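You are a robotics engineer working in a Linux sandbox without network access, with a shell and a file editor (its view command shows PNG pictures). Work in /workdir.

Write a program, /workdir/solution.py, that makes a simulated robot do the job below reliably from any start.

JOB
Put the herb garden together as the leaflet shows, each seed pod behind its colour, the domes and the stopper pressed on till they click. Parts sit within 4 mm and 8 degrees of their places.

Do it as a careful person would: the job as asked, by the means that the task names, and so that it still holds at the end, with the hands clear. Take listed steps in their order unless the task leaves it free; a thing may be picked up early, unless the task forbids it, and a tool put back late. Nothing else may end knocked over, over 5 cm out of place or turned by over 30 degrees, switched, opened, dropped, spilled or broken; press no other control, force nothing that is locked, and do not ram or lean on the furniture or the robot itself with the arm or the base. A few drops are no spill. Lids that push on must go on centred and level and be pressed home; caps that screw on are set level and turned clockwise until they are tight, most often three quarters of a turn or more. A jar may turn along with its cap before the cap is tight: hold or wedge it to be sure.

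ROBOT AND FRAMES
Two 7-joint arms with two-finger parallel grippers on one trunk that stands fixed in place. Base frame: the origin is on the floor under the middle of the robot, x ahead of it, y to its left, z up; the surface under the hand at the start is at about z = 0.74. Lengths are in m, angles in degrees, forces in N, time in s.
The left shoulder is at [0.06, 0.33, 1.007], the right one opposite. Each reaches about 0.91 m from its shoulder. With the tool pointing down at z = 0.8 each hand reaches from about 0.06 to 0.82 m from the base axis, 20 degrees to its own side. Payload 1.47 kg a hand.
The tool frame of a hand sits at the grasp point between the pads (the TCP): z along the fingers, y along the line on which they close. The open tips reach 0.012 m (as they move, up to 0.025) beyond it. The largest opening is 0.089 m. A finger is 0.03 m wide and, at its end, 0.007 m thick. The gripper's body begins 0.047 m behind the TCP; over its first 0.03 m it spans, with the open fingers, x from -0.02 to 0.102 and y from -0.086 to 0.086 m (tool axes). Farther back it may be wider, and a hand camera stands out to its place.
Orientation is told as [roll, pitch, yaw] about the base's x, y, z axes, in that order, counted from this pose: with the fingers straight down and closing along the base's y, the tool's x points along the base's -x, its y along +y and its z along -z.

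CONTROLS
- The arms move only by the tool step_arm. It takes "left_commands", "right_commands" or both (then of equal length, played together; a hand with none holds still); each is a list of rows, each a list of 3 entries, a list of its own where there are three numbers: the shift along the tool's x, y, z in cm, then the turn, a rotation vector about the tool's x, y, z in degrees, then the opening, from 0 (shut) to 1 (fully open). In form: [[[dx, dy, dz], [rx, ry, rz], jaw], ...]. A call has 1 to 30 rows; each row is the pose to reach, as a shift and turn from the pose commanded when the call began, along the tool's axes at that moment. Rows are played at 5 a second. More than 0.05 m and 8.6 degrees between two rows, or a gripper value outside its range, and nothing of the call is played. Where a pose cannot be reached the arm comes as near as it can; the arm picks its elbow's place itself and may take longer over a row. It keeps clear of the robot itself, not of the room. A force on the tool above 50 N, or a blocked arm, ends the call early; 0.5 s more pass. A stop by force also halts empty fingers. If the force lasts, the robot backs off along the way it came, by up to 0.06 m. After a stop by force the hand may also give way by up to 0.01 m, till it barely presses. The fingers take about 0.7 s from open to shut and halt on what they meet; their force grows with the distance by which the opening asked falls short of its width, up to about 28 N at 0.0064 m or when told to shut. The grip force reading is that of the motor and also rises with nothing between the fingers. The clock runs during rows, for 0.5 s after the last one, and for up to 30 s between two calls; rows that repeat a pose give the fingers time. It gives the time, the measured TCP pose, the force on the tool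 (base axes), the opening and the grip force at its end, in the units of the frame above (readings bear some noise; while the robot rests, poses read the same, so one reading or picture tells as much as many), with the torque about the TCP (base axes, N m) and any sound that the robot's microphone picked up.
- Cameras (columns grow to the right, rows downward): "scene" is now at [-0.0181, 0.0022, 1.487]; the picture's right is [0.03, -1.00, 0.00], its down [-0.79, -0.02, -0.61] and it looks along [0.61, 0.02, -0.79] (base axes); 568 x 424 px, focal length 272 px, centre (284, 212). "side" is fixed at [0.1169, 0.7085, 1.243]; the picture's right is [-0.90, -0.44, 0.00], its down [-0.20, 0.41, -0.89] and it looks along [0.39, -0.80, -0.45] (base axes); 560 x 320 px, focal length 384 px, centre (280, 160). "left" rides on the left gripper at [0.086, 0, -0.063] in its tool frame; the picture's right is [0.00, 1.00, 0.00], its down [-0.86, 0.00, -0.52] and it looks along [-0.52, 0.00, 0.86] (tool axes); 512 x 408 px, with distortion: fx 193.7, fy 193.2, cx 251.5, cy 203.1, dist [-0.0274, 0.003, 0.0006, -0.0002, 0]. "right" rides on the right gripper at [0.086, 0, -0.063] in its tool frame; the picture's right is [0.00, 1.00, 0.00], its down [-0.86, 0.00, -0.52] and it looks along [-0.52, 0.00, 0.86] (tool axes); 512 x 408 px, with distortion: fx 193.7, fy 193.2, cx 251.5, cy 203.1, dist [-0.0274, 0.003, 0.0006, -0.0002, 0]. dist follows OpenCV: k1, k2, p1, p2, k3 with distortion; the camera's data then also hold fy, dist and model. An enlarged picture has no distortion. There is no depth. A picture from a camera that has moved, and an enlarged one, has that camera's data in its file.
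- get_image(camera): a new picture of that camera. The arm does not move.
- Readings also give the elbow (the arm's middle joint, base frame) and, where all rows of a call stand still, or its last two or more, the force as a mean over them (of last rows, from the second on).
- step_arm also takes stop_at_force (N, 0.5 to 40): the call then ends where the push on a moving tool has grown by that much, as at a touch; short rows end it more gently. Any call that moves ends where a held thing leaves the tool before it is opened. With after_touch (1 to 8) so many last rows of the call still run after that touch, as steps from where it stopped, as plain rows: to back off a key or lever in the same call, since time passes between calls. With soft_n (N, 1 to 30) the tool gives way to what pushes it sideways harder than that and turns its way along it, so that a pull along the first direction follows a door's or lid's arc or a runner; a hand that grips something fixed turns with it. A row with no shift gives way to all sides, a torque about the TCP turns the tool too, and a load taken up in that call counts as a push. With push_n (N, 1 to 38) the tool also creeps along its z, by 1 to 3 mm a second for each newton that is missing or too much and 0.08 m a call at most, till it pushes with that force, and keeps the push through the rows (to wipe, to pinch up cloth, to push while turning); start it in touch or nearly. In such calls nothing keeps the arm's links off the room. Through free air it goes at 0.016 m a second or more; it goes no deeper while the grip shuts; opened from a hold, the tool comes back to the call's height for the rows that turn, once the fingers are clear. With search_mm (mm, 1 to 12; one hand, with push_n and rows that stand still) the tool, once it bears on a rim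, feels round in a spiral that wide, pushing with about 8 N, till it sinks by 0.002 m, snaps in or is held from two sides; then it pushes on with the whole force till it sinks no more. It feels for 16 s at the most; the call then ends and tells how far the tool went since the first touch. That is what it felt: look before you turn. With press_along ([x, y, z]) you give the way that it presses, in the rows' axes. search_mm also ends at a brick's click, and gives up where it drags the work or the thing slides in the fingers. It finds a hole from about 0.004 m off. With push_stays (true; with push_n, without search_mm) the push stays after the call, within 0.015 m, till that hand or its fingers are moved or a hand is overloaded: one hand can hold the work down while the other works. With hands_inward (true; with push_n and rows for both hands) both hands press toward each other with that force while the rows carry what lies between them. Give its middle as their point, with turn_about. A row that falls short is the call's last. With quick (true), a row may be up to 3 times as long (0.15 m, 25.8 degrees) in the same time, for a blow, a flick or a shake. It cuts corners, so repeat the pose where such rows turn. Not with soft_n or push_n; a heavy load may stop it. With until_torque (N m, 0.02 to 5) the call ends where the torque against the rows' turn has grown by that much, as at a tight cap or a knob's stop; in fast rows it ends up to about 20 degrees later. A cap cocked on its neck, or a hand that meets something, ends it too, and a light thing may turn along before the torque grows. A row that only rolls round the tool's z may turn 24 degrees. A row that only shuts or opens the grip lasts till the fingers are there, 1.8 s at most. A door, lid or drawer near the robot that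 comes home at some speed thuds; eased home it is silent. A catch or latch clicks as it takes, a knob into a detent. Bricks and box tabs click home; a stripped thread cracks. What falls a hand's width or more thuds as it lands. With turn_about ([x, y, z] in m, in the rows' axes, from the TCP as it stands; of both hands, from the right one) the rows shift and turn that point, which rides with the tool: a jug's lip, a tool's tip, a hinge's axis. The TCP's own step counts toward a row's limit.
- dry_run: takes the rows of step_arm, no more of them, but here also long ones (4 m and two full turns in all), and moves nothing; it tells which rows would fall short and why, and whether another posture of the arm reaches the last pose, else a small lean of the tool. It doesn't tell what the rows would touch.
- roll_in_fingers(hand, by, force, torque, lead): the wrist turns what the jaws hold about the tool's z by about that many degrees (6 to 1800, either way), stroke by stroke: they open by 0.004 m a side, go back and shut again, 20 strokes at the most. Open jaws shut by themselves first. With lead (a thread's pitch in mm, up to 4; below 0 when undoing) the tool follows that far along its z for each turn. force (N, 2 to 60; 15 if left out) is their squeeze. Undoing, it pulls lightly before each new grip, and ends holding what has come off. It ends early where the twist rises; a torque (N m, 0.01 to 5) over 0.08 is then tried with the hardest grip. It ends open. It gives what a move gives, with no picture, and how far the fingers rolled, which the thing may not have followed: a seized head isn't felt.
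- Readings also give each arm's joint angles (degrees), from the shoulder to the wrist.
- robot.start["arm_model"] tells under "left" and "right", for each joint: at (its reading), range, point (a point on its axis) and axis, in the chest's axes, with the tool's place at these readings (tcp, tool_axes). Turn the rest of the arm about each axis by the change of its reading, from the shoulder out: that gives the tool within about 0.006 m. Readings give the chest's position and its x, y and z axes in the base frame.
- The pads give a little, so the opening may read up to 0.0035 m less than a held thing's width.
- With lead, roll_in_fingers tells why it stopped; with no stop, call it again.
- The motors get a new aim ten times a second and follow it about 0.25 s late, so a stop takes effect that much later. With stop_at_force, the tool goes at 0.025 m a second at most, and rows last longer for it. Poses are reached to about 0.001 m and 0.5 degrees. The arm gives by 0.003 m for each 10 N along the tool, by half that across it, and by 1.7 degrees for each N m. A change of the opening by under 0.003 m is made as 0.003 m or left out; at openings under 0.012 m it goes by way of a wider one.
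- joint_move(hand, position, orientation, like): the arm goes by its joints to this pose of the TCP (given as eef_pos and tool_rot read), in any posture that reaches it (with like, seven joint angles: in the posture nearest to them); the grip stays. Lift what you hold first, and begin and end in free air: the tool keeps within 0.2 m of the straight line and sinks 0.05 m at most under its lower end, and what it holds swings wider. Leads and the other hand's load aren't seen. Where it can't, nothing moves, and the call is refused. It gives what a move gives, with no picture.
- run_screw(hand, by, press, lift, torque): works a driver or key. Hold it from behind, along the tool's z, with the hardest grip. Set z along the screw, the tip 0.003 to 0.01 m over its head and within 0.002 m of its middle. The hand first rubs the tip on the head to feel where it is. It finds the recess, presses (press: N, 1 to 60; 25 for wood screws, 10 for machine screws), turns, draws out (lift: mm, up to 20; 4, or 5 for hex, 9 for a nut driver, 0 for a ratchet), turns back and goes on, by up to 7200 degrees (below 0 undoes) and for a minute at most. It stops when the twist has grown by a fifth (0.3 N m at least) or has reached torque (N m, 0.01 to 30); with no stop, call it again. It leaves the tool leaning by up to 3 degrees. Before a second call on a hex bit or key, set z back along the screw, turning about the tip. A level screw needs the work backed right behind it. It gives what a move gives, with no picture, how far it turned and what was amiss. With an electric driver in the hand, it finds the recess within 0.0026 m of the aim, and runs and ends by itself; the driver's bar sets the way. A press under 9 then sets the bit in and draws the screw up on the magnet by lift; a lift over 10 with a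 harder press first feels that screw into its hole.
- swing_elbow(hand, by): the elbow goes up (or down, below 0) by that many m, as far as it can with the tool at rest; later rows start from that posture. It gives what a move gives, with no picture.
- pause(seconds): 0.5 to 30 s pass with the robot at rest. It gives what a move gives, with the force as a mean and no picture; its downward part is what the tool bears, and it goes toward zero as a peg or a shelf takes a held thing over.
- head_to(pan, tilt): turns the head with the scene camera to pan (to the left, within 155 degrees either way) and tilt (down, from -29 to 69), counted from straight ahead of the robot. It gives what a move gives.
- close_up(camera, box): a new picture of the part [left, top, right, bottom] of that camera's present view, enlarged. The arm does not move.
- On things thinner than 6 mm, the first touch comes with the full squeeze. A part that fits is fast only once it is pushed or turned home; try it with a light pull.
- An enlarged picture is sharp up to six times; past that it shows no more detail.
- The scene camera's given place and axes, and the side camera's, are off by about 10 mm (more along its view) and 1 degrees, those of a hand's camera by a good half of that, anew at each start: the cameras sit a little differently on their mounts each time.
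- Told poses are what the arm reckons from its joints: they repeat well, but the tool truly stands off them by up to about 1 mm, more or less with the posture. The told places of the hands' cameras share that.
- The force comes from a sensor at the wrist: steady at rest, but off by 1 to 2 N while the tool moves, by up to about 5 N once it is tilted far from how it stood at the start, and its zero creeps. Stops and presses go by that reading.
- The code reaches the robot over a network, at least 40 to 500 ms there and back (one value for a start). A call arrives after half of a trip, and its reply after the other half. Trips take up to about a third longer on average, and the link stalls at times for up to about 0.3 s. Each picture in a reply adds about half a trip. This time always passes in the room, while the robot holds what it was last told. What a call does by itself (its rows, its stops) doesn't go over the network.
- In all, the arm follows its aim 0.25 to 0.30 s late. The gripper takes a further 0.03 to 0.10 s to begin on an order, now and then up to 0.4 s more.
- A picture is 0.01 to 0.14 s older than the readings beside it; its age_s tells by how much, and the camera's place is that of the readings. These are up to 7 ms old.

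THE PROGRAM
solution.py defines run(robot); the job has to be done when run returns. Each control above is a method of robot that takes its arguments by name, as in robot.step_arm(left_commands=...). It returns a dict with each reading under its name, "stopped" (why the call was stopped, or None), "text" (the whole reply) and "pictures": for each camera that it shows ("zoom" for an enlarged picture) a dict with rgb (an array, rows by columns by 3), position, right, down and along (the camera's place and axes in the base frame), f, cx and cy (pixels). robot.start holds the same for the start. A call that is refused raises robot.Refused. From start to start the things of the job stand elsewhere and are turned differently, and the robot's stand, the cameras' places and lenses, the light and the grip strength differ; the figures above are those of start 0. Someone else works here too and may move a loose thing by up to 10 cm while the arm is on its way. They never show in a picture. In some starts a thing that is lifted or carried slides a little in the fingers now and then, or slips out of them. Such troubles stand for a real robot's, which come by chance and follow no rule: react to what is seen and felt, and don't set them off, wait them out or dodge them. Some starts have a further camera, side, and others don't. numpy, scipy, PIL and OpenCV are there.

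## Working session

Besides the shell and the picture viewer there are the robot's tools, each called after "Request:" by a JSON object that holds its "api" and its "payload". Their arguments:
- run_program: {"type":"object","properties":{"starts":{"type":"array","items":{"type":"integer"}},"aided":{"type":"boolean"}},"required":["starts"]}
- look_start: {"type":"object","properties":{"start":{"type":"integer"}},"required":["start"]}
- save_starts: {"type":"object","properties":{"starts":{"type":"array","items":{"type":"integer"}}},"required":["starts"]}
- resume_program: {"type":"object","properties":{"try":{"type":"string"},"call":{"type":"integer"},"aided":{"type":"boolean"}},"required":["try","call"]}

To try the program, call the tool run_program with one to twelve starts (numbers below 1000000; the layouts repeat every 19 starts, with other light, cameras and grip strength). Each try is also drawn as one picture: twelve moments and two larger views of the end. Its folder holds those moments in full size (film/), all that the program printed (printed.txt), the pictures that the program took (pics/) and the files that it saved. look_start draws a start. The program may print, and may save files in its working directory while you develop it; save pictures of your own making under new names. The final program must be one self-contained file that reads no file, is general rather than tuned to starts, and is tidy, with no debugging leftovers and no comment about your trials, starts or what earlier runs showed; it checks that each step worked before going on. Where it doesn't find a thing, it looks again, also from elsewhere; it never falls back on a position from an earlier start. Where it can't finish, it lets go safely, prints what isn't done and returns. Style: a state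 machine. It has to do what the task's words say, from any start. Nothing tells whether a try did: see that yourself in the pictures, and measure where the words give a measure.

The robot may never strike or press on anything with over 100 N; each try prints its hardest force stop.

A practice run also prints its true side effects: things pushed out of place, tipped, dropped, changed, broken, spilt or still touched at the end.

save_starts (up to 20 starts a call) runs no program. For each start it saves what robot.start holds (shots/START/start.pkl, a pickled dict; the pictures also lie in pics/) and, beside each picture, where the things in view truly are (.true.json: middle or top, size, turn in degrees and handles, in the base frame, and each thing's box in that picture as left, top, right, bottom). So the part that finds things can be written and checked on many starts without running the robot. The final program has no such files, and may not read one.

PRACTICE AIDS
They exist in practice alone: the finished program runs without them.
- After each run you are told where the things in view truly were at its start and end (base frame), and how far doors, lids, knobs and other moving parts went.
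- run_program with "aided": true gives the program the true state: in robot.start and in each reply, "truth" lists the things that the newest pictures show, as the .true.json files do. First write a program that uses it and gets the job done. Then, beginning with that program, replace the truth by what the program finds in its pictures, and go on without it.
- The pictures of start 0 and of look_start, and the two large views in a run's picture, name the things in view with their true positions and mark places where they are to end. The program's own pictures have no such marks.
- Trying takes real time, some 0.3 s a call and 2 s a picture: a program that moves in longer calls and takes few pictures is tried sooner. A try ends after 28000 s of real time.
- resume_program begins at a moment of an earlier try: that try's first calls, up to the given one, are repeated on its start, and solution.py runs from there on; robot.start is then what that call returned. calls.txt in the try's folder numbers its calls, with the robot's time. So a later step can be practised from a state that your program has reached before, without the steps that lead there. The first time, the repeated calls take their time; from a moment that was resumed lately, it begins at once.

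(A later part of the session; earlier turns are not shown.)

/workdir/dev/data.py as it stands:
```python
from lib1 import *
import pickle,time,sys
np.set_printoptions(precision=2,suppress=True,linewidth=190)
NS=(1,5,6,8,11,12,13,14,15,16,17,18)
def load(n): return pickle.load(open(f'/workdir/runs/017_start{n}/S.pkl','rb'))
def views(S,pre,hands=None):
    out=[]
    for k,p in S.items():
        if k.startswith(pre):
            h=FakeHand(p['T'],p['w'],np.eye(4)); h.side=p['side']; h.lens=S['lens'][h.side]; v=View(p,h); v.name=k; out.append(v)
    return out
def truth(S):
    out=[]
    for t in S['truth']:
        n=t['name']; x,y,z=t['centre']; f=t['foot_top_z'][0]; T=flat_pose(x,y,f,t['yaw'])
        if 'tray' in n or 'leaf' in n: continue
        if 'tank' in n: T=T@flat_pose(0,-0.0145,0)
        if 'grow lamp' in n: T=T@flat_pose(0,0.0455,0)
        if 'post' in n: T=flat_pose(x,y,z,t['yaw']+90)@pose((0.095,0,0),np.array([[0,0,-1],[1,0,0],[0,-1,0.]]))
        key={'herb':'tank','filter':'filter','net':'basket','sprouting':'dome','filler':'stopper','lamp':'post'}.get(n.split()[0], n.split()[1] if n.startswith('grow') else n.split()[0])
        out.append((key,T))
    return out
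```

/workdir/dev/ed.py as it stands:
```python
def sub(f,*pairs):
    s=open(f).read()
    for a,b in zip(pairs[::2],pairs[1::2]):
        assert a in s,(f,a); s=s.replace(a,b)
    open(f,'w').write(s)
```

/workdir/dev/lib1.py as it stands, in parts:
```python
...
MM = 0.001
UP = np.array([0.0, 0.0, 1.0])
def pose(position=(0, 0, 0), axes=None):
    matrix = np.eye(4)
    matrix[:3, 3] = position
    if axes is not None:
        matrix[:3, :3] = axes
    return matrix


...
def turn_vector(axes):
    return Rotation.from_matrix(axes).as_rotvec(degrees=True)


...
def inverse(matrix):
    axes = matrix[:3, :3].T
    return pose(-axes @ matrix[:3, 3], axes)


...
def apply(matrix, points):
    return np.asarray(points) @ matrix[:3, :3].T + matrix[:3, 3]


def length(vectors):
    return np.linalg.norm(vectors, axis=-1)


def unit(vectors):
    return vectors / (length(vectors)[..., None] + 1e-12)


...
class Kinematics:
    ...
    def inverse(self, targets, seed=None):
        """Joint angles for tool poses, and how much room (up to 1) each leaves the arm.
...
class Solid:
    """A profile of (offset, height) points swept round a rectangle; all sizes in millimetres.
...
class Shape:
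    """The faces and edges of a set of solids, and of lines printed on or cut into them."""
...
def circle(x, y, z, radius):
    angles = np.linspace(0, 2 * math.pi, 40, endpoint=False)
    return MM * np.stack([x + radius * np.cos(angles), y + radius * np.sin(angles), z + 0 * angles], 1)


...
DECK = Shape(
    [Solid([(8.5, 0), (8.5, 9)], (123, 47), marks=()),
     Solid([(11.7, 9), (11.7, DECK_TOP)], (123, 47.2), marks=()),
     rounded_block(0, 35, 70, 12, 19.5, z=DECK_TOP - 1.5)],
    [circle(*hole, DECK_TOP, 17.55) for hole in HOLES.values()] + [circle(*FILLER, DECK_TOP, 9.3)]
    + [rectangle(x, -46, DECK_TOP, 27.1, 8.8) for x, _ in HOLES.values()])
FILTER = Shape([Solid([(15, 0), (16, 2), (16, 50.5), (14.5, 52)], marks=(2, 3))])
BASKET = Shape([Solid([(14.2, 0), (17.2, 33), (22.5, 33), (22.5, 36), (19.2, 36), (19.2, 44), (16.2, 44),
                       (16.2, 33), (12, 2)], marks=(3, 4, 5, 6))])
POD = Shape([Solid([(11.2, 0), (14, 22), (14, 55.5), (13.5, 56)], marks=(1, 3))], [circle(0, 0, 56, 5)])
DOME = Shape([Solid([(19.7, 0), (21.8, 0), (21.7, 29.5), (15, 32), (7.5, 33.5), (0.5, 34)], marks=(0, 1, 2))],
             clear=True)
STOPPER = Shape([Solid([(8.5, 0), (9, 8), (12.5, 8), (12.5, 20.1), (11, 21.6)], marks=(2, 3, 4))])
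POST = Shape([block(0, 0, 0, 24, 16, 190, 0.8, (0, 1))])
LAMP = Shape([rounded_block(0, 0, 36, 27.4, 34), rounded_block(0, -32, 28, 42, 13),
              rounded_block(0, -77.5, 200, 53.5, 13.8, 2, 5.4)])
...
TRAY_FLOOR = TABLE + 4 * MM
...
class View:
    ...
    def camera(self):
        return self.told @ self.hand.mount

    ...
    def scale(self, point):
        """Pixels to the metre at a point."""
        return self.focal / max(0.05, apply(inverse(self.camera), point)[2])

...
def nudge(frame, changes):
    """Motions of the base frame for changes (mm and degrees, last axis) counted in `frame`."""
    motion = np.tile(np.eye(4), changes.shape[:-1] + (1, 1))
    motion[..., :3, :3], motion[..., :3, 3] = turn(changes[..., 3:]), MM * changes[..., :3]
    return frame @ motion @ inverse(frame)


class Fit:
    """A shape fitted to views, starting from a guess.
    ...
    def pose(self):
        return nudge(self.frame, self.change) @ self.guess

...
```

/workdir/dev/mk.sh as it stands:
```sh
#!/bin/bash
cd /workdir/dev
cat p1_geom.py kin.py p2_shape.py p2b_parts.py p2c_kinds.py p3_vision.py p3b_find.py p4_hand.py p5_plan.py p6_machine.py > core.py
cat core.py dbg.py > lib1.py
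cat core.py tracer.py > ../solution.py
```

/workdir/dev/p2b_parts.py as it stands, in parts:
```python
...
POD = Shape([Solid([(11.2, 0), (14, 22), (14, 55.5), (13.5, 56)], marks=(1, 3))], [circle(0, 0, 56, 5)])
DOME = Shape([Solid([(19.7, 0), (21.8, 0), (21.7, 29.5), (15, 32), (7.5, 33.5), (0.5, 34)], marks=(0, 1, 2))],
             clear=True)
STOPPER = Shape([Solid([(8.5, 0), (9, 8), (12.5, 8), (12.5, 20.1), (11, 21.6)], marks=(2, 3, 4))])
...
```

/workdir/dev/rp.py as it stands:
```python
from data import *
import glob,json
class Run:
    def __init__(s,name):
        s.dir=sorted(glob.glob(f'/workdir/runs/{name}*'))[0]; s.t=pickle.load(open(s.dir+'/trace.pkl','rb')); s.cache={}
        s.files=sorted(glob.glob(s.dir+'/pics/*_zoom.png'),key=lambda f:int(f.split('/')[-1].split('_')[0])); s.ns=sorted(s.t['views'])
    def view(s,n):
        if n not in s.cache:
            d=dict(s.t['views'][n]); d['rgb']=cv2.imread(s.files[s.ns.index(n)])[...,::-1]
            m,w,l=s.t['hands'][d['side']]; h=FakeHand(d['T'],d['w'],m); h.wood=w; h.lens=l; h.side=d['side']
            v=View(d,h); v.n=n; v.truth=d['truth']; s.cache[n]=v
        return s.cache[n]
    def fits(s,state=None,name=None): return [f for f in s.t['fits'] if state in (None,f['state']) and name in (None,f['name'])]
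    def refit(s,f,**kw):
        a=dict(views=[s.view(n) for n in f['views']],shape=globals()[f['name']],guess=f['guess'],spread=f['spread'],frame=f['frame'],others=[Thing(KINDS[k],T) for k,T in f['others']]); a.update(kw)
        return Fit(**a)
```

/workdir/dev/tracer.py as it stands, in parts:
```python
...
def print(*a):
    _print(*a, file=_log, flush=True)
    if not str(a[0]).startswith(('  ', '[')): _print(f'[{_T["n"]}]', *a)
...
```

View /tmp/m2.png

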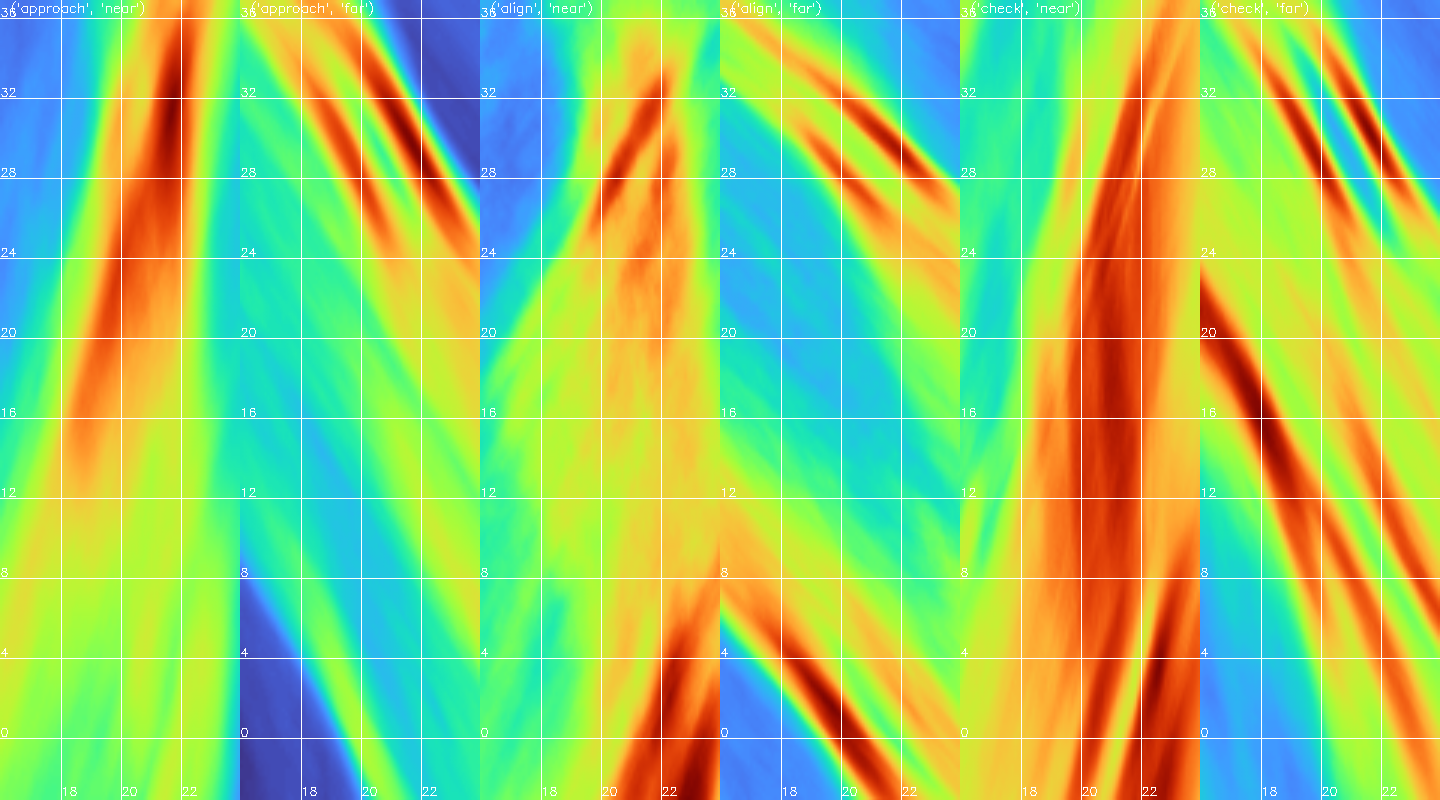

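```bash
cd /workdir/dev; python - <<'E'
from ed import sub
sub('p2b_parts.py','''DOME = Shape([Solid([(19.7, 0), (21.8, 0), (21.7, 29.5), (15, 32), (7.5, 33.5), (0.5, 34)], marks=(0, 1, 2))],
             clear=True)''','''DOME = Shape([Solid([(20.3, 0), (22, 0), (22, 29.3), (15, 32), (7.5, 33.5), (0.5, 34)], marks=(0, 1, 2))],
             [circle(0, 0, 27.8, 20.3)], clear=True)''')
E
./mk.sh; cat > e2.py <<'E'
from rp import *
import sys
np.set_printoptions(precision=1,suppress=True,linewidth=200)
name,key=sys.argv[1],sys.argv[2]; runs=sys.argv[3]; shape=globals()[name]; out={}
for d in sorted(glob.glob(f'/workdir/runs/{runs}_*')):
    r=Run(d.split('/')[-1])
    for f in r.fits(None,name):
        if f['state'] not in('approach','align','check'): continue
        tr=[t for t in r.t['views'][f['n']]['truth'] if key in t['name']]
        if not tr: continue
        g=apply(f['guess'],shape.middle); t=min(tr,key=lambda t:length(np.array(t['centre'])-g)); T=r.t['views'][f['n']]['T']
        if t['tilt']>0: continue
        F=r.refit(f); mid=apply(F.pose,shape.middle)
        ah=unit(T[:3,0]*(1,1,0)); A=np.array([ah,np.cross(UP,ah),UP])
        out.setdefault(f['state']+str(len(f['views']))+'_%g'%f['spread'][0],[]).append([*(A@(mid-t['centre'])*1000),*(A@F.pose[:3,2])[:2]*57.3,F.quality*10])
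for k,v in out.items(): v=np.array(v); print(k,len(v),'mean',v.mean(0),'sd',v.std(0),'max',np.abs(v).max(0),'minq %.1f'%v[:,-1].min())
E
python e2.py DOME dome 021
```

```text
approach1_3 20 mean [-1.3 -0.3 -1.9  0.   0.   5.2] sd [0.5 0.4 1.  0.  0.  0.6] max [2.5 1.  3.8 0.  0.  6.3] minq 4.1
align1_2 19 mean [-1.  -0.4 -0.2 -0.8  0.1  4.8] sd [0.9 0.6 1.3 1.5 0.2 0.6] max [2.6 1.4 2.8 4.7 0.5 5.5] minq 3.7
check1_1.5 15 mean [-0.1 -0.3  1.1 -0.2 -0.1  5.6] sd [0.6 0.4 1.5 1.3 1.  0.6] max [1.7 1.1 3.2 1.9 1.9 6.6] minq 4.8
```

```bash
cd /workdir/dev; cat > e5.py <<'E'
from rp import *
import sys
np.set_printoptions(precision=1,suppress=True,linewidth=200)
keys=dict(FILTER='filter',DECK='deck',BASKET='basket',POD='pod',STOPPER='stopper',POST='post',LAMP='grow lamp',DOME='dome')
for d in sorted(glob.glob(f'/workdir/runs/{sys.argv[1]}_*')):
    r=Run(d.split('/')[-1]); row=[]; last=None
    for f in r.fits():
        if f['name'] not in keys: continue
        shape=globals()[f['name']]; V=r.t['views'][f['n']]
        tr=[t for t in V['truth'] if keys[f['name']] in t['name']]
        if not tr: continue
        g=apply(f['guess'],shape.middle); t=min(tr,key=lambda t:length(np.array(t['centre'])-g))
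        if f['state']=='align' and f['spread'][4]==3:
            row.append(f"{f['name'][:3]}{f['n']}{(V['T'][:3,:3].T@(t['centre']-g)*1000)}t{t['tilt']}")
    print(d.split('/')[-1],*row)
E
python e5.py 021
```

```text
021_start0 FIL119[ 0.9 -1.  -0.1]t0 DEC145[ 2.   0.  -0.9]t0 BAS167[ 2.2  0.3 -1.5]t0 BAS186[ 0.6  0.1 -0.8]t0 BAS205[-0.1  0.2 -0.8]t0 POD226[0.2 0.4 4.1]t0 POD245[-0.1 -0.3  3.7]t0 POD266[ 0.4 -0.1  2.9]t0 DOM285[-0.4 -1.1  1.3]t0 DOM306[-0.3 -0.5  1.2]t0 DOM327[-0.2 -0.3  1.2]t0 STO348[-0.8  0.5  2.7]t0 POS371[ 1.1  0.7 -0.1]t180 LAM401[-0.8 -0.8  3. ]t0
021_start1 FIL86[ 1.2 -0.3  1.2]t0 DEC107[ 1.1  0.1 -1.1]t0 BAS130[-1.  -0.   0.2]t0 BAS149[-1.4  0.4 -0. ]t0 BAS168[ 0.9 -0.6 -1.1]t0 POD187[-0.3 -0.4  0.9]t0 POD206[ 0.4 -0.2  1.1]t0 POD225[0.2 0.2 0.7]t0 DOM244[ 2.  -0.7 -1.1]t0 DOM273[ 1.6  0.2 -1. ]t0 DOM294[ 0.9  0.2 -0.8]t0 DOM337[-1.6 -0.3  0.9]t4 DOM380[-1.8  0.3  1.2]t4
021_start14 FIL66[0.7 0.7 0.2]t0 DEC87[-0.1  0.6 -1.4]t0 BAS134[ 1.  -0.4 -0.7]t0 BAS153[ 0.5  0.8 -0.9]t0 BAS172[ 1.   0.4 -0.7]t0 POD191[ 0.6 -0.4 -0.1]t1 POD210[-0.4 -0.1  1.2]t1 POD231[0.1 0.5 2.1]t0 DOM252[ 1.6  0.5 -1.9]t0 DOM283[-0.6 -0.3  1.9]t0 DOM308[-0.2  0.9  1. ]t0 STO337[-0.1 -0.9  1.6]t0
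021_start2 FIL62[ 0.3 -0.   0.3]t0 DEC85[-1.   0.1 -0.9]t0 BAS108[-0.6  0.  -0.9]t0 BAS127[-0.6 -0.8 -0.7]t0 BAS146[-0.9 -0.4 -0.9]t0 POD165[-1.  -0.4  0.5]t0 POD184[-0.1 -0.   0.7]t1 POD219[-2.6 -0.6  5.9]t0 DOM238[-0.1 -1.1  1.3]t0 DOM259[ 0.6 -0.5  1.3]t0 DOM286[-0.2 -0.1 -4.1]t1 STO309[-0.8 -0.5  1.8]t0
021_start3 FIL63[ 0.3 -0.2  0.9]t0 DEC84[-0.5  0.3  0.2]t0 BAS105[ 0.1 -0.8 -0.2]t0 BAS126[-0.5 -0.5  0.2]t0 BAS145[-0.4  0.3  0. ]t0 POD164[-1.  -0.2  0.9]t0 POD183[-0.1  0.1  1. ]t1 POD218[-0.3  0.7  1.9]t1 DOM239[ 0.   0.2 -0. ]t0 DOM260[ 0.9 -0.2  0.4]t0 DOM303[-3.2  0.1  2.3]t4 DOM346[-3.2  0.5  2.2]t6
021_start4 FIL65[-0.1  1.3 -0.5]t0 DEC88[-1.8  0.4 -1.7]t0 BAS109[-0.8  0.4 -0.5]t0 BAS128[-1.   0.8 -1. ]t0 BAS147[-2.   0.6 -0.9]t0 POD168[ 0.2 -1.4  0.8]t0 POD187[ 0.7 -0.9  1.7]t0 POD206[-0.6 -1.3  1.5]t0 DOM225[ 0.1 -1.6 -0.1]t0 DOM268[-4.3 -0.9  2. ]t3 DOM311[-4.2 -0.6  2.7]t3 DOM354[-3.6 -0.3  1.7]t4
021_start5 FIL63[-0.3  0.7 -0.1]t0 DEC84[ 0.  -0.2 -0.6]t0 BAS110[-0.4  0.2 -1. ]t0 BAS129[ 0.2 -0.8  0.2]t0 BAS148[-1.  -0.4  0.2]t0 POD169[-0.2 -0.7  1.8]t0 POD188[-1.   0.2  2.1]t0 POD207[-0.8  0.4  1.9]t0 DOM228[0.3 0.3 0.6]t0 DOM255[-0.4  0.2  0. ]t0 DOM276[ 0.2 -0.1  0.4]t0 DOM319[-3.7 -0.6  2.2]t4 DOM362[-3.8 -0.5  3.2]t4 DOM405[-4.8 -0.3  2.5]t5
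021_start6 FIL67[-1.1  0.1  1.6]t0 DEC88[-0.1 -0.8  5.5]t1 BAS113[-0.1  0.8 -0.3]t0 BAS132[1.9 0.  0.1]t0 BAS153[-1.1 -0.9  1.5]t0 POD172[-0.7 -0.1  3.4]t0 POD191[-0.4 -0.2  3.1]t0 POD212[-0.4  0.4  3.3]t0 DOM231[ 0.1 -0.7  1.1]t0 DOM254[-0.  -0.4  1. ]t0 DOM297[-3.3 -0.4  4. ]t3 DOM340[-3.8 -1.2  3.7]t4 DOM383[-2.8 -0.5  2.8]t1
```

```bash
cd /workdir/dev; grep -h -B8 "do not agree" ../runs/021_start0/log.txt | cut -c1-120; grep "mount" ../runs/021_*/log.txt | cut -c9-120; cat > e6.py <<'E'
from rp import *
import sys
np.set_printoptions(precision=1,suppress=True,linewidth=200)
keys=dict(FILTER='filter',DECK='deck',BASKET='basket',POD='pod',STOPPER='stopper',POST='post',LAMP='grow lamp',DOME='dome')
out={}
for d in sorted(glob.glob(f'/workdir/runs/{sys.argv[1]}_*')):
    r=Run(d.split('/')[-1]); row={}
    for f in r.fits('approach'):
        shape=globals()[f['name']]; V=r.t['views'][f['n']]
        tr=[t for t in V['truth'] if keys[f['name']] in t['name']]
        if not tr: continue
        g=apply(f['guess'],shape.middle); t=min(tr,key=lambda t:length(np.array(t['centre'])-g))
        F=r.refit(f,spread=(3,3,3,0,0,f['spread'][5]))
        e=r.view(f['n']).camera[:3,:3].T@(apply(F.pose,shape.middle)-t['centre'])*1000
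        row.setdefault((V['side'][0],f['name'][:3]),[]).append(e)
    print(d.split('_')[-1],*[f'{k[0]}{k[1]}{np.mean(v,0)}' for k,v in row.items()])
E
python e6.py 021
```

```text
    53 calibrate LAMP    q0.87 n97 d[-1.62 -0.48  3.78  0.12 -0.26  0.08]
    53 calibrate LAMP    q0.64 n100 d[-0.07 -7.92  3.81  0.04 -0.1   0.01]
    53 calibrate LAMP    q0.83 n264 d[-16.81  -7.09   1.04  -0.21  -0.25  -0.08]
    53 calibrate LAMP    q0.91 n249 d[-4.59 -3.64  4.57  0.54 -0.73 -0.06]
    53 calibrate LAMP    q0.90 n228 d[-3.85 -2.41  1.64  0.4  -0.73 -0.16]
    53 calibrate LAMP    q0.91 n254 d[-7.19  6.7   1.3   0.46  0.07 -0.15]
    53 calibrate LAMP    q0.93 n220 d[-16.93   6.23  -0.65   0.17   0.6   -0.24]
    mount [-2.89  3.95  2.68] [-0.75 -0.01  0.34] gap 0.82
start: the right camera's pictures do not agree
021_start0/log.txt:    mount [ 6.03 -2.16 -4.58] [-0.52  0.09  0.04] gap 0.43
021_start0/log.txt:    mount [-2.89  3.95  2.68] [-0.75 -0.01  0.34] gap 0.82
021_start0/log.txt:    mount [ 5.85 -2.51 -4.55] [-0.58  0.1   0.07] gap 0.41
021_start0/log.txt:    mount [-4.51  4.41  2.14] [-0.71  0.34  0.28] gap 0.36
021_start1/log.txt:    mount [-2.09 -3.81  1.38] [-0.1   0.43  0.1 ] gap 0.35
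021_start1/log.txt:    mount [ 0.92  1.79 -0.22] [ 0.09  0.8  -0.07] gap 0.37
021_start14/log.txt:    mount [-3.48  4.69 -3.56] [ 0.26  0.06 -0.33] gap 0.35
021_start14/log.txt:    mount [-2.12 -1.03 16.49] [ 0.07  0.32 -0.28] gap 0.67
021_start2/log.txt:    mount [-3.82 -2.4   5.76] [ 0.08  0.57 -0.62] gap 0.38
021_start2/log.txt:    mount [ 1.22 -5.34 -8.04] [-0.1  -0.08 -0.05] gap 0.50
021_start3/log.txt:    mount [-3.62 -1.14 -7.89] [ 0.5   0.44 -0.18] gap 0.36
021_start3/log.txt:    mount [-0.65 -4.83 -4.52] [-0.01  1.04 -0.48] gap 0.38
021_start4/log.txt:    mount [-5.    3.11 -0.78] [-0.2  -0.12  0.56] gap 0.38
021_start4/log.txt:    mount [-1.52  4.12  5.77] [ 0.3   0.49 -0.05] gap 0.57
021_start5/log.txt:    mount [-2.86 -5.06  6.79] [-0.16 -0.1  -0.28] gap 0.44
021_start5/log.txt:    mount [  1.07  -3.78 -13.61] [ 0.15 -0.35  0.3 ] gap 0.55
021_start6/log.txt:    mount [ 4.98 -6.3  -4.92] [ 0.5  -0.07  0.25] gap 0.45
021_start6/log.txt:    mount [-1.83 -1.09 -1.06] [0.35 0.84 0.25] gap 0.36
start0 lFIL[-0.2  1.4  0.9] lDEC[-0.8  0.3  1.7] lBAS[-0.5  0.5  1.5] rPOD[ 0.3  1.4 -2.5] rDOM[0.5 0.6 0.9] rSTO[-0.3  0.4 -2.8] rPOS[-0.  -0.3 -0.5] rLAM[ 0.4  1.  -2.9]
start1 lFIL[-0.1  1.6  0. ] lDEC[-0.5  0.4  0.8] lBAS[-1.  -0.4  0.3] lPOD[ 0.5  0.8 -0.6] lDOM[0.1 1.3 4.2]
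start14 lFIL[ 0.2  0.9 -0.2] lDEC[-0.1 -0.7  0.9] lBAS[0.1 0.  1.2] lPOD[ 0.8  0.6 -0.1] rPOD[-0.1  0.6 -2.6] lDOM[0.5 0.5 4.5] rDOM[-0.2  1.   1. ] rSTO[-0.1  0.1 -1.9]
start2 lFIL[ 0.8  0.5 -0.3] lDEC[ 0.6 -1.   0.6] lBAS[ 0.2 -0.6  0.3] lPOD[-0.4 -0.3 -0.8] rPOD[ 0.3  0.4 -2.6] rDOM[0.4 1.6 2.3] rSTO[ 0.6  1.  -1.7] rPOS[ 0.4 -1.5  5.8]
start3 lFIL[-0.5  0.9 -0.6] lDEC[ 0.7 -0.   0.4] lBAS[ 0.1  0.  -0.1] lPOD[-0.1  0.  -1.2] rPOD[-0.8  0.8 -1.8] rDOM[-0.5  1.   2.6]
start4 lFIL[-0.  -1.2 -0.6] lDEC[-1.  -1.7  0.6] lBAS[-0.3 -1.6 -0.1] rPOD[ 0.1  0.7 -1.8] rDOM[0.2 0.5 2. ]
start5 lFIL[ 1.6 -0.7 -1. ] lDEC[ 0.4 -0.8  0.2] lBAS[ 1.3 -1.  -0. ] rPOD[ 0.4  0.5 -1.9] rDOM[0.3 0.6 2.8]
start6 lFIL[ 0.1  0.3 -1.5] lDEC[ 0.9 -0.5 -0.6] lBAS[0.6 0.6 0.6] rBAS[ 1.1 -0.2 -2.4] rPOD[ 0.6  0.6 -3.3] rDOM[0.9 1.  1.6]
```

```bash
cd /workdir/dev; cat > e7.py <<'E'
from rp import *
import sys
np.set_printoptions(precision=2,suppress=True,linewidth=200)
def solve(fits,zs=0.7,w=1):
    place = fits[0].guess
    def gaps(values):
        mount, placed = nudge(np.eye(4), values[:6]), nudge(place, values[6:]) @ place
        rows = [values / (15, 15, 15, 2, 2, 2, 30, 30, zs, 0.02, 0.02, 5)]
        for view, points, normals, _, found, clearness in (match for fit in fits for match in fit.matches):
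            pixels = view.pixels(apply(inverse(view.told @ mount) @ placed, points))
            rows.append(w*((pixels - found) * normals).sum(1) * clearness / view.scale(place[:3, 3]) / MM)
        return np.concatenate(rows)
    best = optimize.least_squares(gaps, np.zeros(12), loss="soft_l1")
    return nudge(np.eye(4), best.x[:6]), nudge(place,best.x[6:])@place, float(np.sqrt(np.mean(best.fun ** 2)))/w
M={}
for d in sorted(glob.glob(f'/workdir/runs/021_*')):
    r=Run(d.split('/')[-1]); C=r.fits('calibrate'); C=[f for f in C if len(f['views'])==1 and f['spread'][0]==8]
    for n in sorted({f['n'] for f in C})[-2:]:
        fs=[f for f in C if f['n']==n]; vs=[r.view(f['views'][0]) for f in fs]; shape=globals()[fs[0]['name']]
        m0=vs[0].hand.mount; P=fs[0]['guess'].copy(); P[2,3]=TRAY_FLOOR
        for v in vs: v.hand.mount=np.eye(4)
        for sp in ((8,8,6,.7,.7,1.5),(1.5,1.5,1.5,.2,.2,.3)):
            F=[Fit([v],shape,P,sp,pose(apply(P,shape.middle))) for v in vs]
            m,P,gap=solve(F,0.01)
            for v in vs: v.hand.mount=m
        t=[t for t in vs[-1].truth if ('deck' if shape is DECK else 'grow lamp') in t['name']][0]
        dm=inverse(m0)@m
        print(d.split('_')[-1],fs[0]['name'],'dmount',dm[:3,3]*1000,turn_vector(dm[:3,:3]),'gap %.2f'%gap,'err',(apply(P,shape.middle)-t['centre'])*1000)
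        M[d.split('/')[-1],vs[0].hand.side]=m
pickle.dump(M,open('/tmp/M.pkl','wb'))
E
python e7.py
```

```text
start0 DECK dmount [-0.    0.93 -0.67] [ 0.09 -0.    0.  ] gap 0.42 err [-1.56  0.6  -0.5 ]
start0 LAMP dmount [ 0.02 -2.12  1.52] [-0.22 -0.    0.05] gap 0.42 err [-0.11 -0.34  0.03]
start1 DECK dmount [-0.01  0.26 -0.19] [ 0.03  0.   -0.  ] gap 0.35 err [-0.9   0.25 -0.5 ]
start1 LAMP dmount [ 0.09 -1.4   0.97] [-0.16 -0.01 -0.  ] gap 0.38 err [-0.23 -0.62  0.02]
start14 DECK dmount [-0.02  0.61 -0.51] [ 0.06 -0.    0.  ] gap 0.34 err [-0.43 -0.11 -0.5 ]
start14 LAMP dmount [ 0.26 -1.78  1.59] [-0.17 -0.04 -0.01] gap 0.52 err [ 0.29 -0.15  0.03]
start2 DECK dmount [-0.    0.49 -0.37] [ 0.05 -0.    0.  ] gap 0.33 err [ 0.12 -0.72 -0.5 ]
start2 LAMP dmount [ 0.02 -1.58  1.06] [-0.18  0.    0.03] gap 0.51 err [ 0.99 -0.89  0.02]
start3 DECK dmount [-0.01  0.26 -0.23] [ 0.03  0.   -0.  ] gap 0.30 err [-0.52 -0.67 -0.5 ]
start3 LAMP dmount [ 0.04 -0.8   0.64] [-0.08 -0.    0.  ] gap 0.39 err [0.5  0.43 0.02]
start4 DECK dmount [-0.02  1.23 -0.94] [ 0.12 -0.   -0.  ] gap 0.39 err [ 1.36  0.6  -0.51]
start4 LAMP dmount [ 0.11 -1.64  1.09] [-0.19 -0.01 -0.02] gap 0.55 err [-0.16 -1.54  0.02]
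start5 DECK dmount [-0.01  0.42 -0.31] [ 0.05 -0.    0.01] gap 0.41 err [ 0.39 -0.98 -0.5 ]
start5 LAMP dmount [ 0.09 -1.06  0.81] [-0.11 -0.01  0.01] gap 0.58 err [ 0.46 -0.16  0.02]
start6 DECK dmount [-0.02 -0.72  0.55] [-0.08  0.    0.02] gap 0.44 err [ 0.99 -1.16 -0.5 ]
start6 LAMP dmount [-0.   -1.58  1.29] [-0.16 -0.    0.04] gap 0.38 err [ 0.72 -0.75  0.03]
```

```bash
cd /workdir/dev; python - <<'E'
from ed import sub
sub('rp.py',"m,w,l=s.t['hands'][d['side']];","m,w,l=s.t['hands'][d['side']]; m=MOUNTS.get((s.dir.split('/')[-1],d['side']),m);",
 "class Run:","MOUNTS=pickle.load(open('/workdir/dev/M.pkl','rb'))\nclass Run:")
E
cp /tmp/M.pkl M.pkl; python e4.py; python e6.py 021
```

```text
54
('approach', 'near') [(0.72, 21.5, 30.0), (0.57, 20.2, 22.8), (0.55, 19.6, 28.2), (0.54, 19.8, 29.4), (0.52, 18.9, 18.0), (0.43, 22.7, 3.0)]
('approach', 'far') [(0.77, 21.5, 30.2), (0.68, 19.5, 29.4), (0.51, 23.2, 21.0), (0.47, 23.9, 6.2), (0.45, 21.2, 21.2), (0.44, 23.9, 15.0)]
('align', 'near') [(0.63, 22.1, -1.0), (0.51, 21.5, 30.0), (0.46, 19.8, 29.6), (0.45, 21.2, 33.4), (0.43, 21.7, 27.2), (0.41, 21.3, 6.0)]
('align', 'far') [(0.62, 19.1, 3.2), (0.58, 21.5, 30.2), (0.52, 19.8, 28.8), (0.43, 21.4, 4.2), (0.39, 20.4, 7.0), (0.31, 23.9, 6.6)]
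('check', 'near') [(0.8, 22.5, -2.2), (0.8, 22.4, 2.8), (0.74, 20.5, 2.2), (0.71, 21.0, 17.4), (0.7, 21.2, 13.6), (0.69, 20.7, 26.8)]
('check', 'far') [(0.57, 17.5, 17.6), (0.54, 16.0, 21.6), (0.53, 19.9, 28.8), (0.52, 21.4, 30.6), (0.51, 20.6, 9.4), (0.5, 23.9, 6.2)]
start0 lFIL[-0.2  2.1  0.2] lDEC[-0.8  0.9  1. ] lBAS[-0.6  1.1  0.8] rPOD[ 0.3 -0.1 -0.6] rDOM[ 0.5 -0.8  2.3] rSTO[-0.3 -1.  -1.4] rPOS[-0.1 -1.4  0.6] rLAM[ 0.4 -0.1 -1.6]
start1 lFIL[-0.1  1.8 -0.1] lDEC[-0.5  0.6  0.6] lBAS[-1.  -0.2  0.2] lPOD[ 0.5  0.9 -0.8] lDOM[0.1 1.5 4. ]
start14 lFIL[ 0.1  1.4 -0.7] lDEC[-0.1 -0.3  0.4] lBAS[0.1 0.4 0.7] lPOD[ 0.7  1.  -0.7] rPOD[ 0.1 -0.6 -0.8] lDOM[0.5 0.9 4. ] rDOM[-0.  -0.3  2.4] rSTO[ 0.  -1.2 -0.5]
start2 lFIL[ 0.8  0.9 -0.7] lDEC[ 0.6 -0.6  0.2] lBAS[ 0.2 -0.3 -0.1] lPOD[-0.4  0.  -1.3] rPOD[ 0.4 -0.6 -1.4] rDOM[0.4 0.6 3.3] rSTO[ 0.7 -0.  -0.7] rPOS[ 0.5 -2.2  6.4]
start3 lFIL[-0.5  1.1 -0.8] lDEC[0.7 0.1 0.2] lBAS[ 0.1  0.2 -0.3] lPOD[-0.1  0.2 -1.5] rPOD[-0.8  0.3 -1.1] rDOM[-0.4  0.4  3.2]
start4 lFIL[-0.1 -0.3 -1.4] lDEC[-1.  -0.9 -0.4] lBAS[-0.3 -0.7 -1. ] rPOD[ 0.2 -0.3 -0.4] rDOM[ 0.3 -0.6  2.9]
start5 lFIL[ 1.6 -0.4 -1.2] lDEC[ 0.4 -0.5 -0.2] lBAS[ 1.3 -0.7 -0.3] rPOD[ 0.5 -0.2 -0.9] rDOM[ 0.4 -0.1  3.5]
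start6 lFIL[ 0.1 -0.2 -1. ] lDEC[ 0.9 -0.9 -0. ] lBAS[0.6 0.2 1.1] rBAS[ 1.1 -1.2 -1.2] rPOD[ 0.6 -0.5 -1.8] rDOM[ 0.9 -0.1  2.8]
```

View /tmp/m2.png

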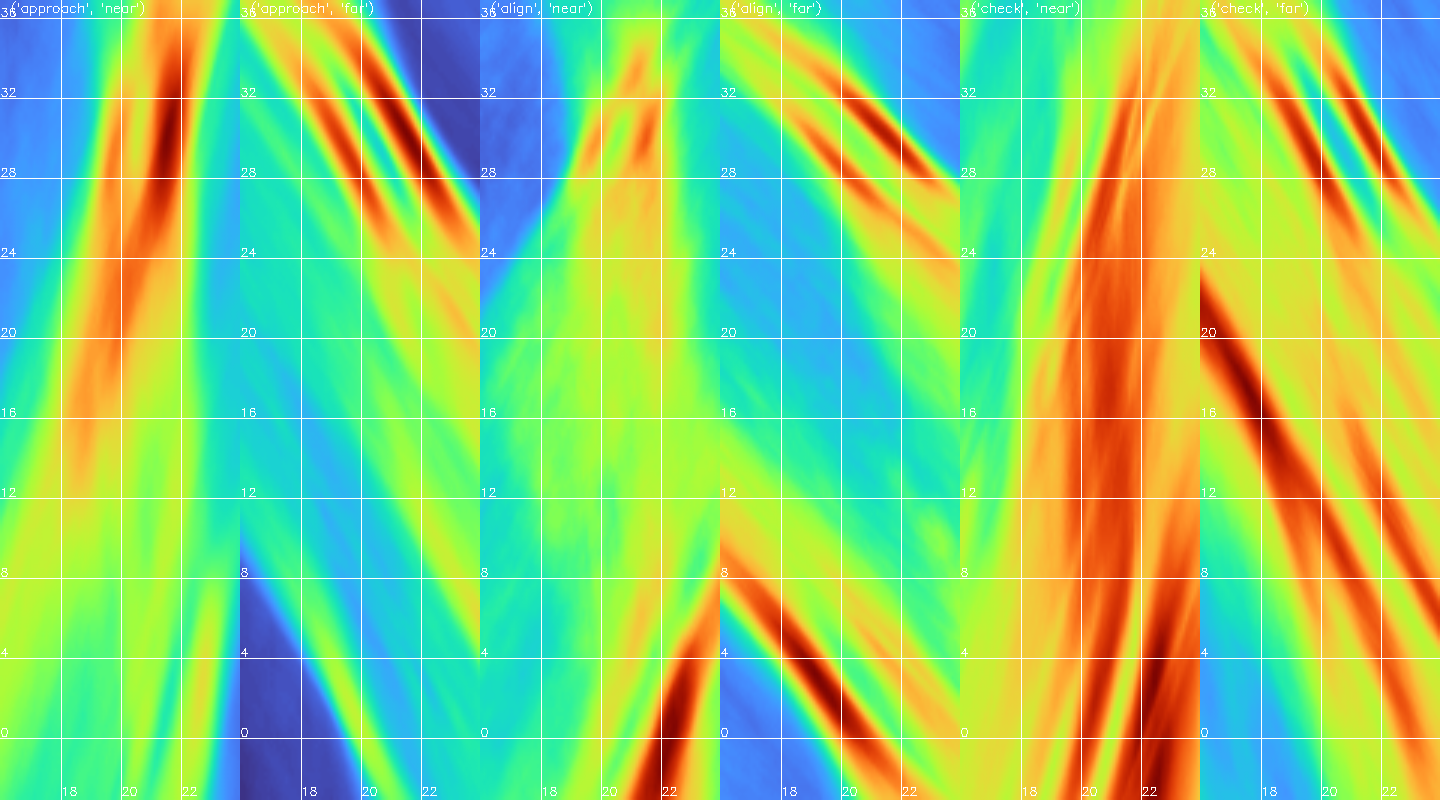

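```bash
cd /workdir/dev; python - <<'E'
from ed import sub
sub('p2b_parts.py','''[(20.3, 0), (22, 0), (22, 29.3), (15, 32), (7.5, 33.5), (0.5, 34)]''','''[(20.4, 0), (22.2, 0), (21.5, 30.1), (15, 32.3), (7.5, 33.6), (0.5, 34)]''','circle(0, 0, 27.8, 20.3)','circle(0, 0, 29, 19.75)')
E
./mk.sh; for k in "DOME dome" "POD pod" "FILTER filter" "STOPPER stopper" "BASKET basket" "DECK deck"; do echo $k; python e2.py $k 021; done
```

```text
DOME dome
approach1_3 20 mean [ 0.8 -0.3  0.3  0.   0.   5.5] sd [0.8 0.4 0.4 0.  0.  0.5] max [2.  0.9 0.9 0.  0.  6.5] minq 4.6
align1_2 19 mean [ 0.7 -0.4 -0.1  0.5  0.   5.2] sd [1.1 0.6 0.7 0.6 0.2 0.4] max [2.1 1.3 1.5 2.1 0.4 6.1] minq 4.6
check1_1.5 15 mean [ 0.7 -0.4  0.8  0.2 -0.1  6.2] sd [1.  0.4 1.  1.  0.6 0.5] max [2.  1.  3.4 3.4 1.4 6.9] minq 5.4
POD pod
approach1_3 24 mean [ 0.5 -0.3  0.9  0.   0.   7.4] sd [0.7 0.4 0.4 0.  0.  0.6] max [1.8 1.  1.5 0.  0.  8.3] minq 6.1
align1_2 19 mean [ 0.4 -0.3  0.7  0.2 -0.   7.8] sd [0.8 0.5 0.6 0.2 0.2 0.4] max [2.1 1.  1.7 0.5 0.4 8.2] minq 6.8
align1_1 27 mean [ 0.6 -0.3  1.   0.2  0.   7.7] sd [0.9 0.6 0.7 0.2 0.1 0.3] max [2.2 1.4 2.2 0.7 0.3 8.1] minq 7.0
check1_1.5 24 mean [ 0.5 -0.4  1.2  0.1  0.1  7.2] sd [0.9 0.6 0.4 0.2 0.1 0.6] max [2.4 1.4 1.9 0.5 0.4 8.2] minq 6.4
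FILTER filter
approach1_3 9 mean [-0.5 -0.2  0.9  0.   0.   6.1] sd [1.  0.6 0.2 0.  0.  0.2] max [1.9 1.6 1.2 0.  0.  6.6] minq 5.7
align1_2 8 mean [-0.   0.1  1.  -0.2 -0.   7. ] sd [0.7 0.8 0.5 0.1 0.1 0.6] max [1.  1.5 1.8 0.4 0.2 7.8] minq 6.0
align1_1 10 mean [ 0.  -0.2  0.8 -0.3 -0.   7.7] sd [0.8 1.3 0.5 0.2 0.2 0.6] max [1.1 2.2 1.8 0.6 0.2 8.4] minq 6.5
check1_1.5 7 mean [-0.4  0.1  0.8  0.4  0.1  7.1] sd [0.8 1.  0.3 0.3 0.1 0.4] max [1.4 1.6 1.1 0.9 0.2 7.8] minq 6.6
STOPPER stopper
approach1_3 3 mean [ 1.1 -0.1  0.4  0.   0.   7.5] sd [0.5 0.4 0.3 0.  0.  0.7] max [1.6 0.7 0.6 0.  0.  8. ] minq 6.5
align1_2 3 mean [ 1.1 -0.2  0.6  0.6 -0.1  7.7] sd [0.9 0.3 0.7 0.2 0.  0.3] max [1.8 0.5 1.5 0.8 0.1 7.9] minq 7.3
align1_1 3 mean [ 1.7 -0.1  1.2  0.2 -0.   8.2] sd [0.1 0.3 0.1 0.1 0.1 0.2] max [1.9 0.5 1.4 0.3 0.1 8.4] minq 8.0
check1_1.5 3 mean [ 1.2 -0.7  0.8  0.4  0.1  7.2] sd [0.4 0.3 0.6 0.1 0.2 0.3] max [1.8 1.  1.7 0.5 0.4 7.7] minq 6.8
BASKET basket
approach1_3 25 mean [-0.  -0.1 -0.1  0.   0.   6. ] sd [1.  0.8 0.4 0.  0.  0.5] max [1.9 1.5 0.9 0.  0.  7. ] minq 5.0
align1_2 24 mean [0.1 0.1 0.4 0.6 0.  5.5] sd [1.1 0.7 0.8 0.4 0.2 0.3] max [2.4 1.6 1.8 1.4 0.4 6.4] minq 4.9
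check1_1.5 24 mean [-0.   0.  -0.1 -0.1  0.   6.5] sd [0.9 0.9 0.4 0.1 0.1 0.4] max [1.9 1.6 0.8 0.3 0.2 7.3] minq 5.6
align1_1 15 mean [-0.2  0.3  0.4  0.2  0.1  6.4] sd [1.  0.8 0.6 0.2 0.2 0.4] max [2.  2.  1.8 0.5 0.3 7.4] minq 5.8
align1_3 57 mean [ 0.4 -0.3  0.1  0.   0.   5.7] sd [0.8 0.5 0.3 0.  0.  0.5] max [2.4 1.7 0.8 0.  0.  6.9] minq 4.4
align2_3 57 mean [ 0.5 -0.4  0.2  0.   0.   5.7] sd [0.8 0.5 0.4 0.  0.  0.8] max [2.4 1.8 1.2 0.  0.  7.2] minq 4.0
align3_3 7 mean [ 1.  -0.5  0.3  0.   0.   5.7] sd [0.3 0.7 0.3 0.  0.  1.1] max [1.4 1.4 0.9 0.  0.  6.9] minq 3.9
DECK deck
approach1_3 8 mean [ 0.  -0.  -0.3  0.   0.   8.5] sd [0.7 0.7 0.2 0.  0.  0.2] max [1.2 1.  0.6 0.  0.  8.7] minq 8.1
align1_2 7 mean [-0.2  0.2 -0.4 -0.1 -0.1  7.3] sd [1.1 0.6 0.4 0.1 0.2 0.3] max [2.  0.9 1.  0.2 0.4 7.8] minq 7.0
align1_1 15 mean [ 0.3  0.  -0.5  0.   0.   7.3] sd [0.8 0.7 0.3 0.1 0.1 0.3] max [1.5 1.3 0.9 0.2 0.3 7.9] minq 6.9
check1_1.5 8 mean [ 0.1 -0.1 -0.4 -0.1 -0.1  8.1] sd [1.  0.8 0.3 0.1 0.2 0.2] max [1.5 1.3 1.  0.2 0.5 8.4] minq 7.8
align1_3 27 mean [ 0.1 -0.1 -0.6  0.   0.   7.5] sd [1.  0.9 0.3 0.  0.  0.6] max [2.4 1.7 1.3 0.  0.  8.4] minq 6.1
align2_3 27 mean [ 0.2 -0.1 -0.5  0.   0.   7.2] sd [1.  0.9 0.4 0.  0.  0.8] max [2.5 1.6 1.2 0.  0.  8.6] minq 5.6
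align3_3 3 mean [ 1.  -0.3 -0.2  0.   0.   6.7] sd [0.7 0.6 0.6 0.  0.  0.4] max [1.8 0.9 0.8 0.  0.  7.3] minq 6.3
```

```bash
cd /workdir/dev; cat t_plan.py t_terr.py; grep -n -A12 "== post" ../runs/021_start2/log.txt | cut -c1-200; tail -8 ../runs/021_start2/calls.txt | cut -c1-300; grep -A30 "== post" ../runs/021_start0/log.txt | cut -c1-150
```

```text
# offline: plan every step on true layouts
from t_terr import *
class Rb:
    start=pickle.load(open('/workdir/shots/0/start.pkl','rb'))
def go(n):
    g=Gardener(Rb); sc=g.scene; sc.fixtures=np.load(f'/tmp/fix{n}.npy'); th=[Thing(KINDS[k],T) for k,T in truth(load(n))]
    sc.built={'tank':[t for t in th if t.kind.name=='tank'][0]}; sc.loose=[t for t in th if t.kind.name!='tank']
    def use(h): g.hand=h
    g.use=use; out=[]
    def hl(T): return '%d/%d'%(bearing(np.cross(T[:3,1],UP)),round(math.degrees(math.asin(T[2,0]))))
    for s in LEAFLET:
        t=time.time()
        try:
            g.choose(); h=g.hand; ter=sc.terrain(g.thing); P=g.thing.pose@g.grip.tool
            c0,j0=tool_costs(h,P[None],g.grip.opening,ter,0.07); tools,c,j=g.seat_costs(h,g.grip,g.grip.tool,ter); k=(c+abs(j[:,6]-j0[0,6])/1200).argmin()
            h.pose=raised(P,0.03); h.joints=h.arm.inverse([h.pose])[0][0]; h.opening=g.grip.width
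            st,stops=route(h,raised(tools[k],s.depth+0.035),ter,apply(inverse(g.grip.tool),g.thing.shape.corners[::3])); h.joints=j[k]
            out.append(f'{s.name[:2]}{s.name[-3:]}:{h.side[0]}{hl(tools[k]).split("/")[1]}' + (f'({c0[0]:.1f},{c[k]:.1f})' if max(c0[0],c[k])>0.45 else '')+('V' if len(stops)>1 else '')+(f'^{st[2,3]:.2f}' if st[2,3]>1.0 else ''))
        except Setback as e: out.append(f'{s.name}: {e}!!')
        g.thing.pose=sc.place_of(s); sc.loose.remove(g.thing); sc.built[s.name]=g.thing
    print(n,*out,f'{time.time()-t:.1f}s')
for n in map(int,sys.argv[1:]): go(n)
from data import *
import os
def calibrated(n):
    S=load(n); TR=truth(S); D=dict(TR); out=[]
    for side,name,pre in (('left','deck','deck'),('right','lamp','zzz')):
        V=views(S,'ov_'+side); W=V+views(S,pre); w=wood_tint(V)
        fits=[Fit([v],KINDS[name].shape,D[name],(7,7,3,.3,.3,1.5)) for v in W]
        M,x,rms=solve_mount(fits,None)
        if side=='right':   # no close views of this hand: take the offset from the truth
            M=inverse(V[0].told)@pose(-np.mean([f.pose[:3,3]-D[name][:3,3] for f in fits],0))@V[0].told
        for v in V: v.hand.wood=w; v.hand.mount=M
        out+=V
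    return out,[Thing(KINDS[k],T) for k,T in TR]
if __name__=='__main__':
    ims=[]
    for n in NS:
        V,things=calibrated(n); t=time.time(); F=map_fixtures(V,things); t1=time.time(); T=Terrain(F,things)
        np.save(f'/tmp/fix{n}.npy',F)
        im=cv2.applyColorMap(np.clip((T.heights-TABLE)/0.28*255,0,255).astype('u1'),cv2.COLORMAP_JET)[::-1,::-1,::-1]
        ims.append(cv2.resize(im,None,fx=.42,fy=.42,interpolation=cv2.INTER_AREA))
    print(t1-t,time.time()-t1); sheet(ims,4,'/tmp/a.png')
195:  == post right at [ 531.07 -337.88  753.64] heading 180 lean 45
196-    328 approach POST    q0.56 n158 d[ 0.15  0.34 -2.23  0.    0.   -0.32]
197-    330 grasp    lower -> 0.2 F[-0.9 -0.7 -0.8]
198-    call 332 width 23.9
199-post: it found no way there; nothing moved
200-[333 554s cpu51] recover
201-post: it found no way there; nothing moved
202-[333 554s cpu52] recover
203-post: it found no way there; nothing moved
204-[333 554s cpu52] finish
205-post: it found no way there; nothing moved
326 543.9 s joint_move
327 545.4 s step_arm
328 545.7 s close_up
329 547.1 s step_arm
330 549.5 s step_arm
331 551.2 s step_arm
332 552.5 s step_arm
333 553.9 s step_arm
  == post right at [ 509.09 -486.57  752.22] heading -0 lean 45
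    363 approach POST    q0.86 n160 d[-0.46  2.54  0.19  0.    0.    0.09]
    365 grasp    lower -> 0.3 F[-0.2  0.1 -0.4]
    call 367 width 23.9
    call 370 place heading -0 lean -45 [  27.    8.   -1.  119.  -60.   21. -102.]
    371 align    POST    q0.74 n120 d[ 1.24 -0.81 -0.48  0.05 -1.11  0.03]
    371 align    TANK    q0.92 n95 d[ 1.41 -0.36 -0.03  0.    0.    0.07]
    374 align    POST    q0.71 n137 d[ 0.12  0.3  -0.03 -0.16 -0.05  0.12]
    374 align    TANK    q0.89 n193 d[ 1.22 -0.34  0.33  0.    0.    0.13]
    376 align    POST    q0.82 n137 d[ 0.1   0.18  0.77  0.01 -0.07 -0.03]
    376 align    TANK    q0.90 n338 d[ 1.21 -0.33  0.35 -0.    0.    0.19]
    378 align    POST    q0.86 n137 d[-0.02  0.22  0.5   0.03 -0.09 -0.06]
    378 align    TANK    q0.84 n478 d[ 1.17 -0.28  0.45  0.    0.    0.25]
    381 insert   lower -> 37.7 F[-0.7 -0.1 -1.1]
    383 insert   press 5 idle[-0.7 -0.1 -1.1] moved[ -0.2  -0.2 -24.3] F[-0.7  0.  -0.9]
    385 insert   lower -> 1.8 F[-0.6  0.2  0. ]
    388 check    POST    q0.70 n141 d[ 0.1  -0.67  1.12 -0.12 -0.36  0.01]
[388 607s cpu58] choose
  == lamp right at [ 539.61 -393.02  763.21] heading 90 lean 10
    392 approach LAMP    q0.78 n180 d[ 0.04 -0.06  0.76 -0.    0.    0.03]
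    394 grasp    lower -> -0.3 F[-0.7  0.  -0.1]
    call 396 width 35.9
    call 400 place heading -180 lean 10 [24. 26.  2. 74. -6. 71. 27.]
    401 align    LAMP    q0.86 n86 d[-0.38 -0.    0.42  0.03 -0.96  0.05]
    401 align    POST    q0.75 n69 d[-2.97  1.12  0.18 -0.09 -0.12  0.02]
    404 align    LAMP    q0.91 n96 d[ 0.2   0.13 -0.32  0.   -0.13 -0.1 ]
    404 align    POST    q0.86 n212 d[-1.57  0.97 -0.   -0.15 -0.09  0.01]
    406 align    LAMP    q0.91 n98 d[ 0.12 -0.02  0.15 -0.   -0.1  -0.01]
    406 align    POST    q0.86 n357 d[-1.62  0.97 -0.   -0.16 -0.16  0.  ]
    408 insert   lower -> 5.6 F[-0.7 -0.2 -0.2]
    411 check    LAMP    q0.77 n173 d[-1.75  0.13  1.77  0.32 -1.48 -0.13]
```

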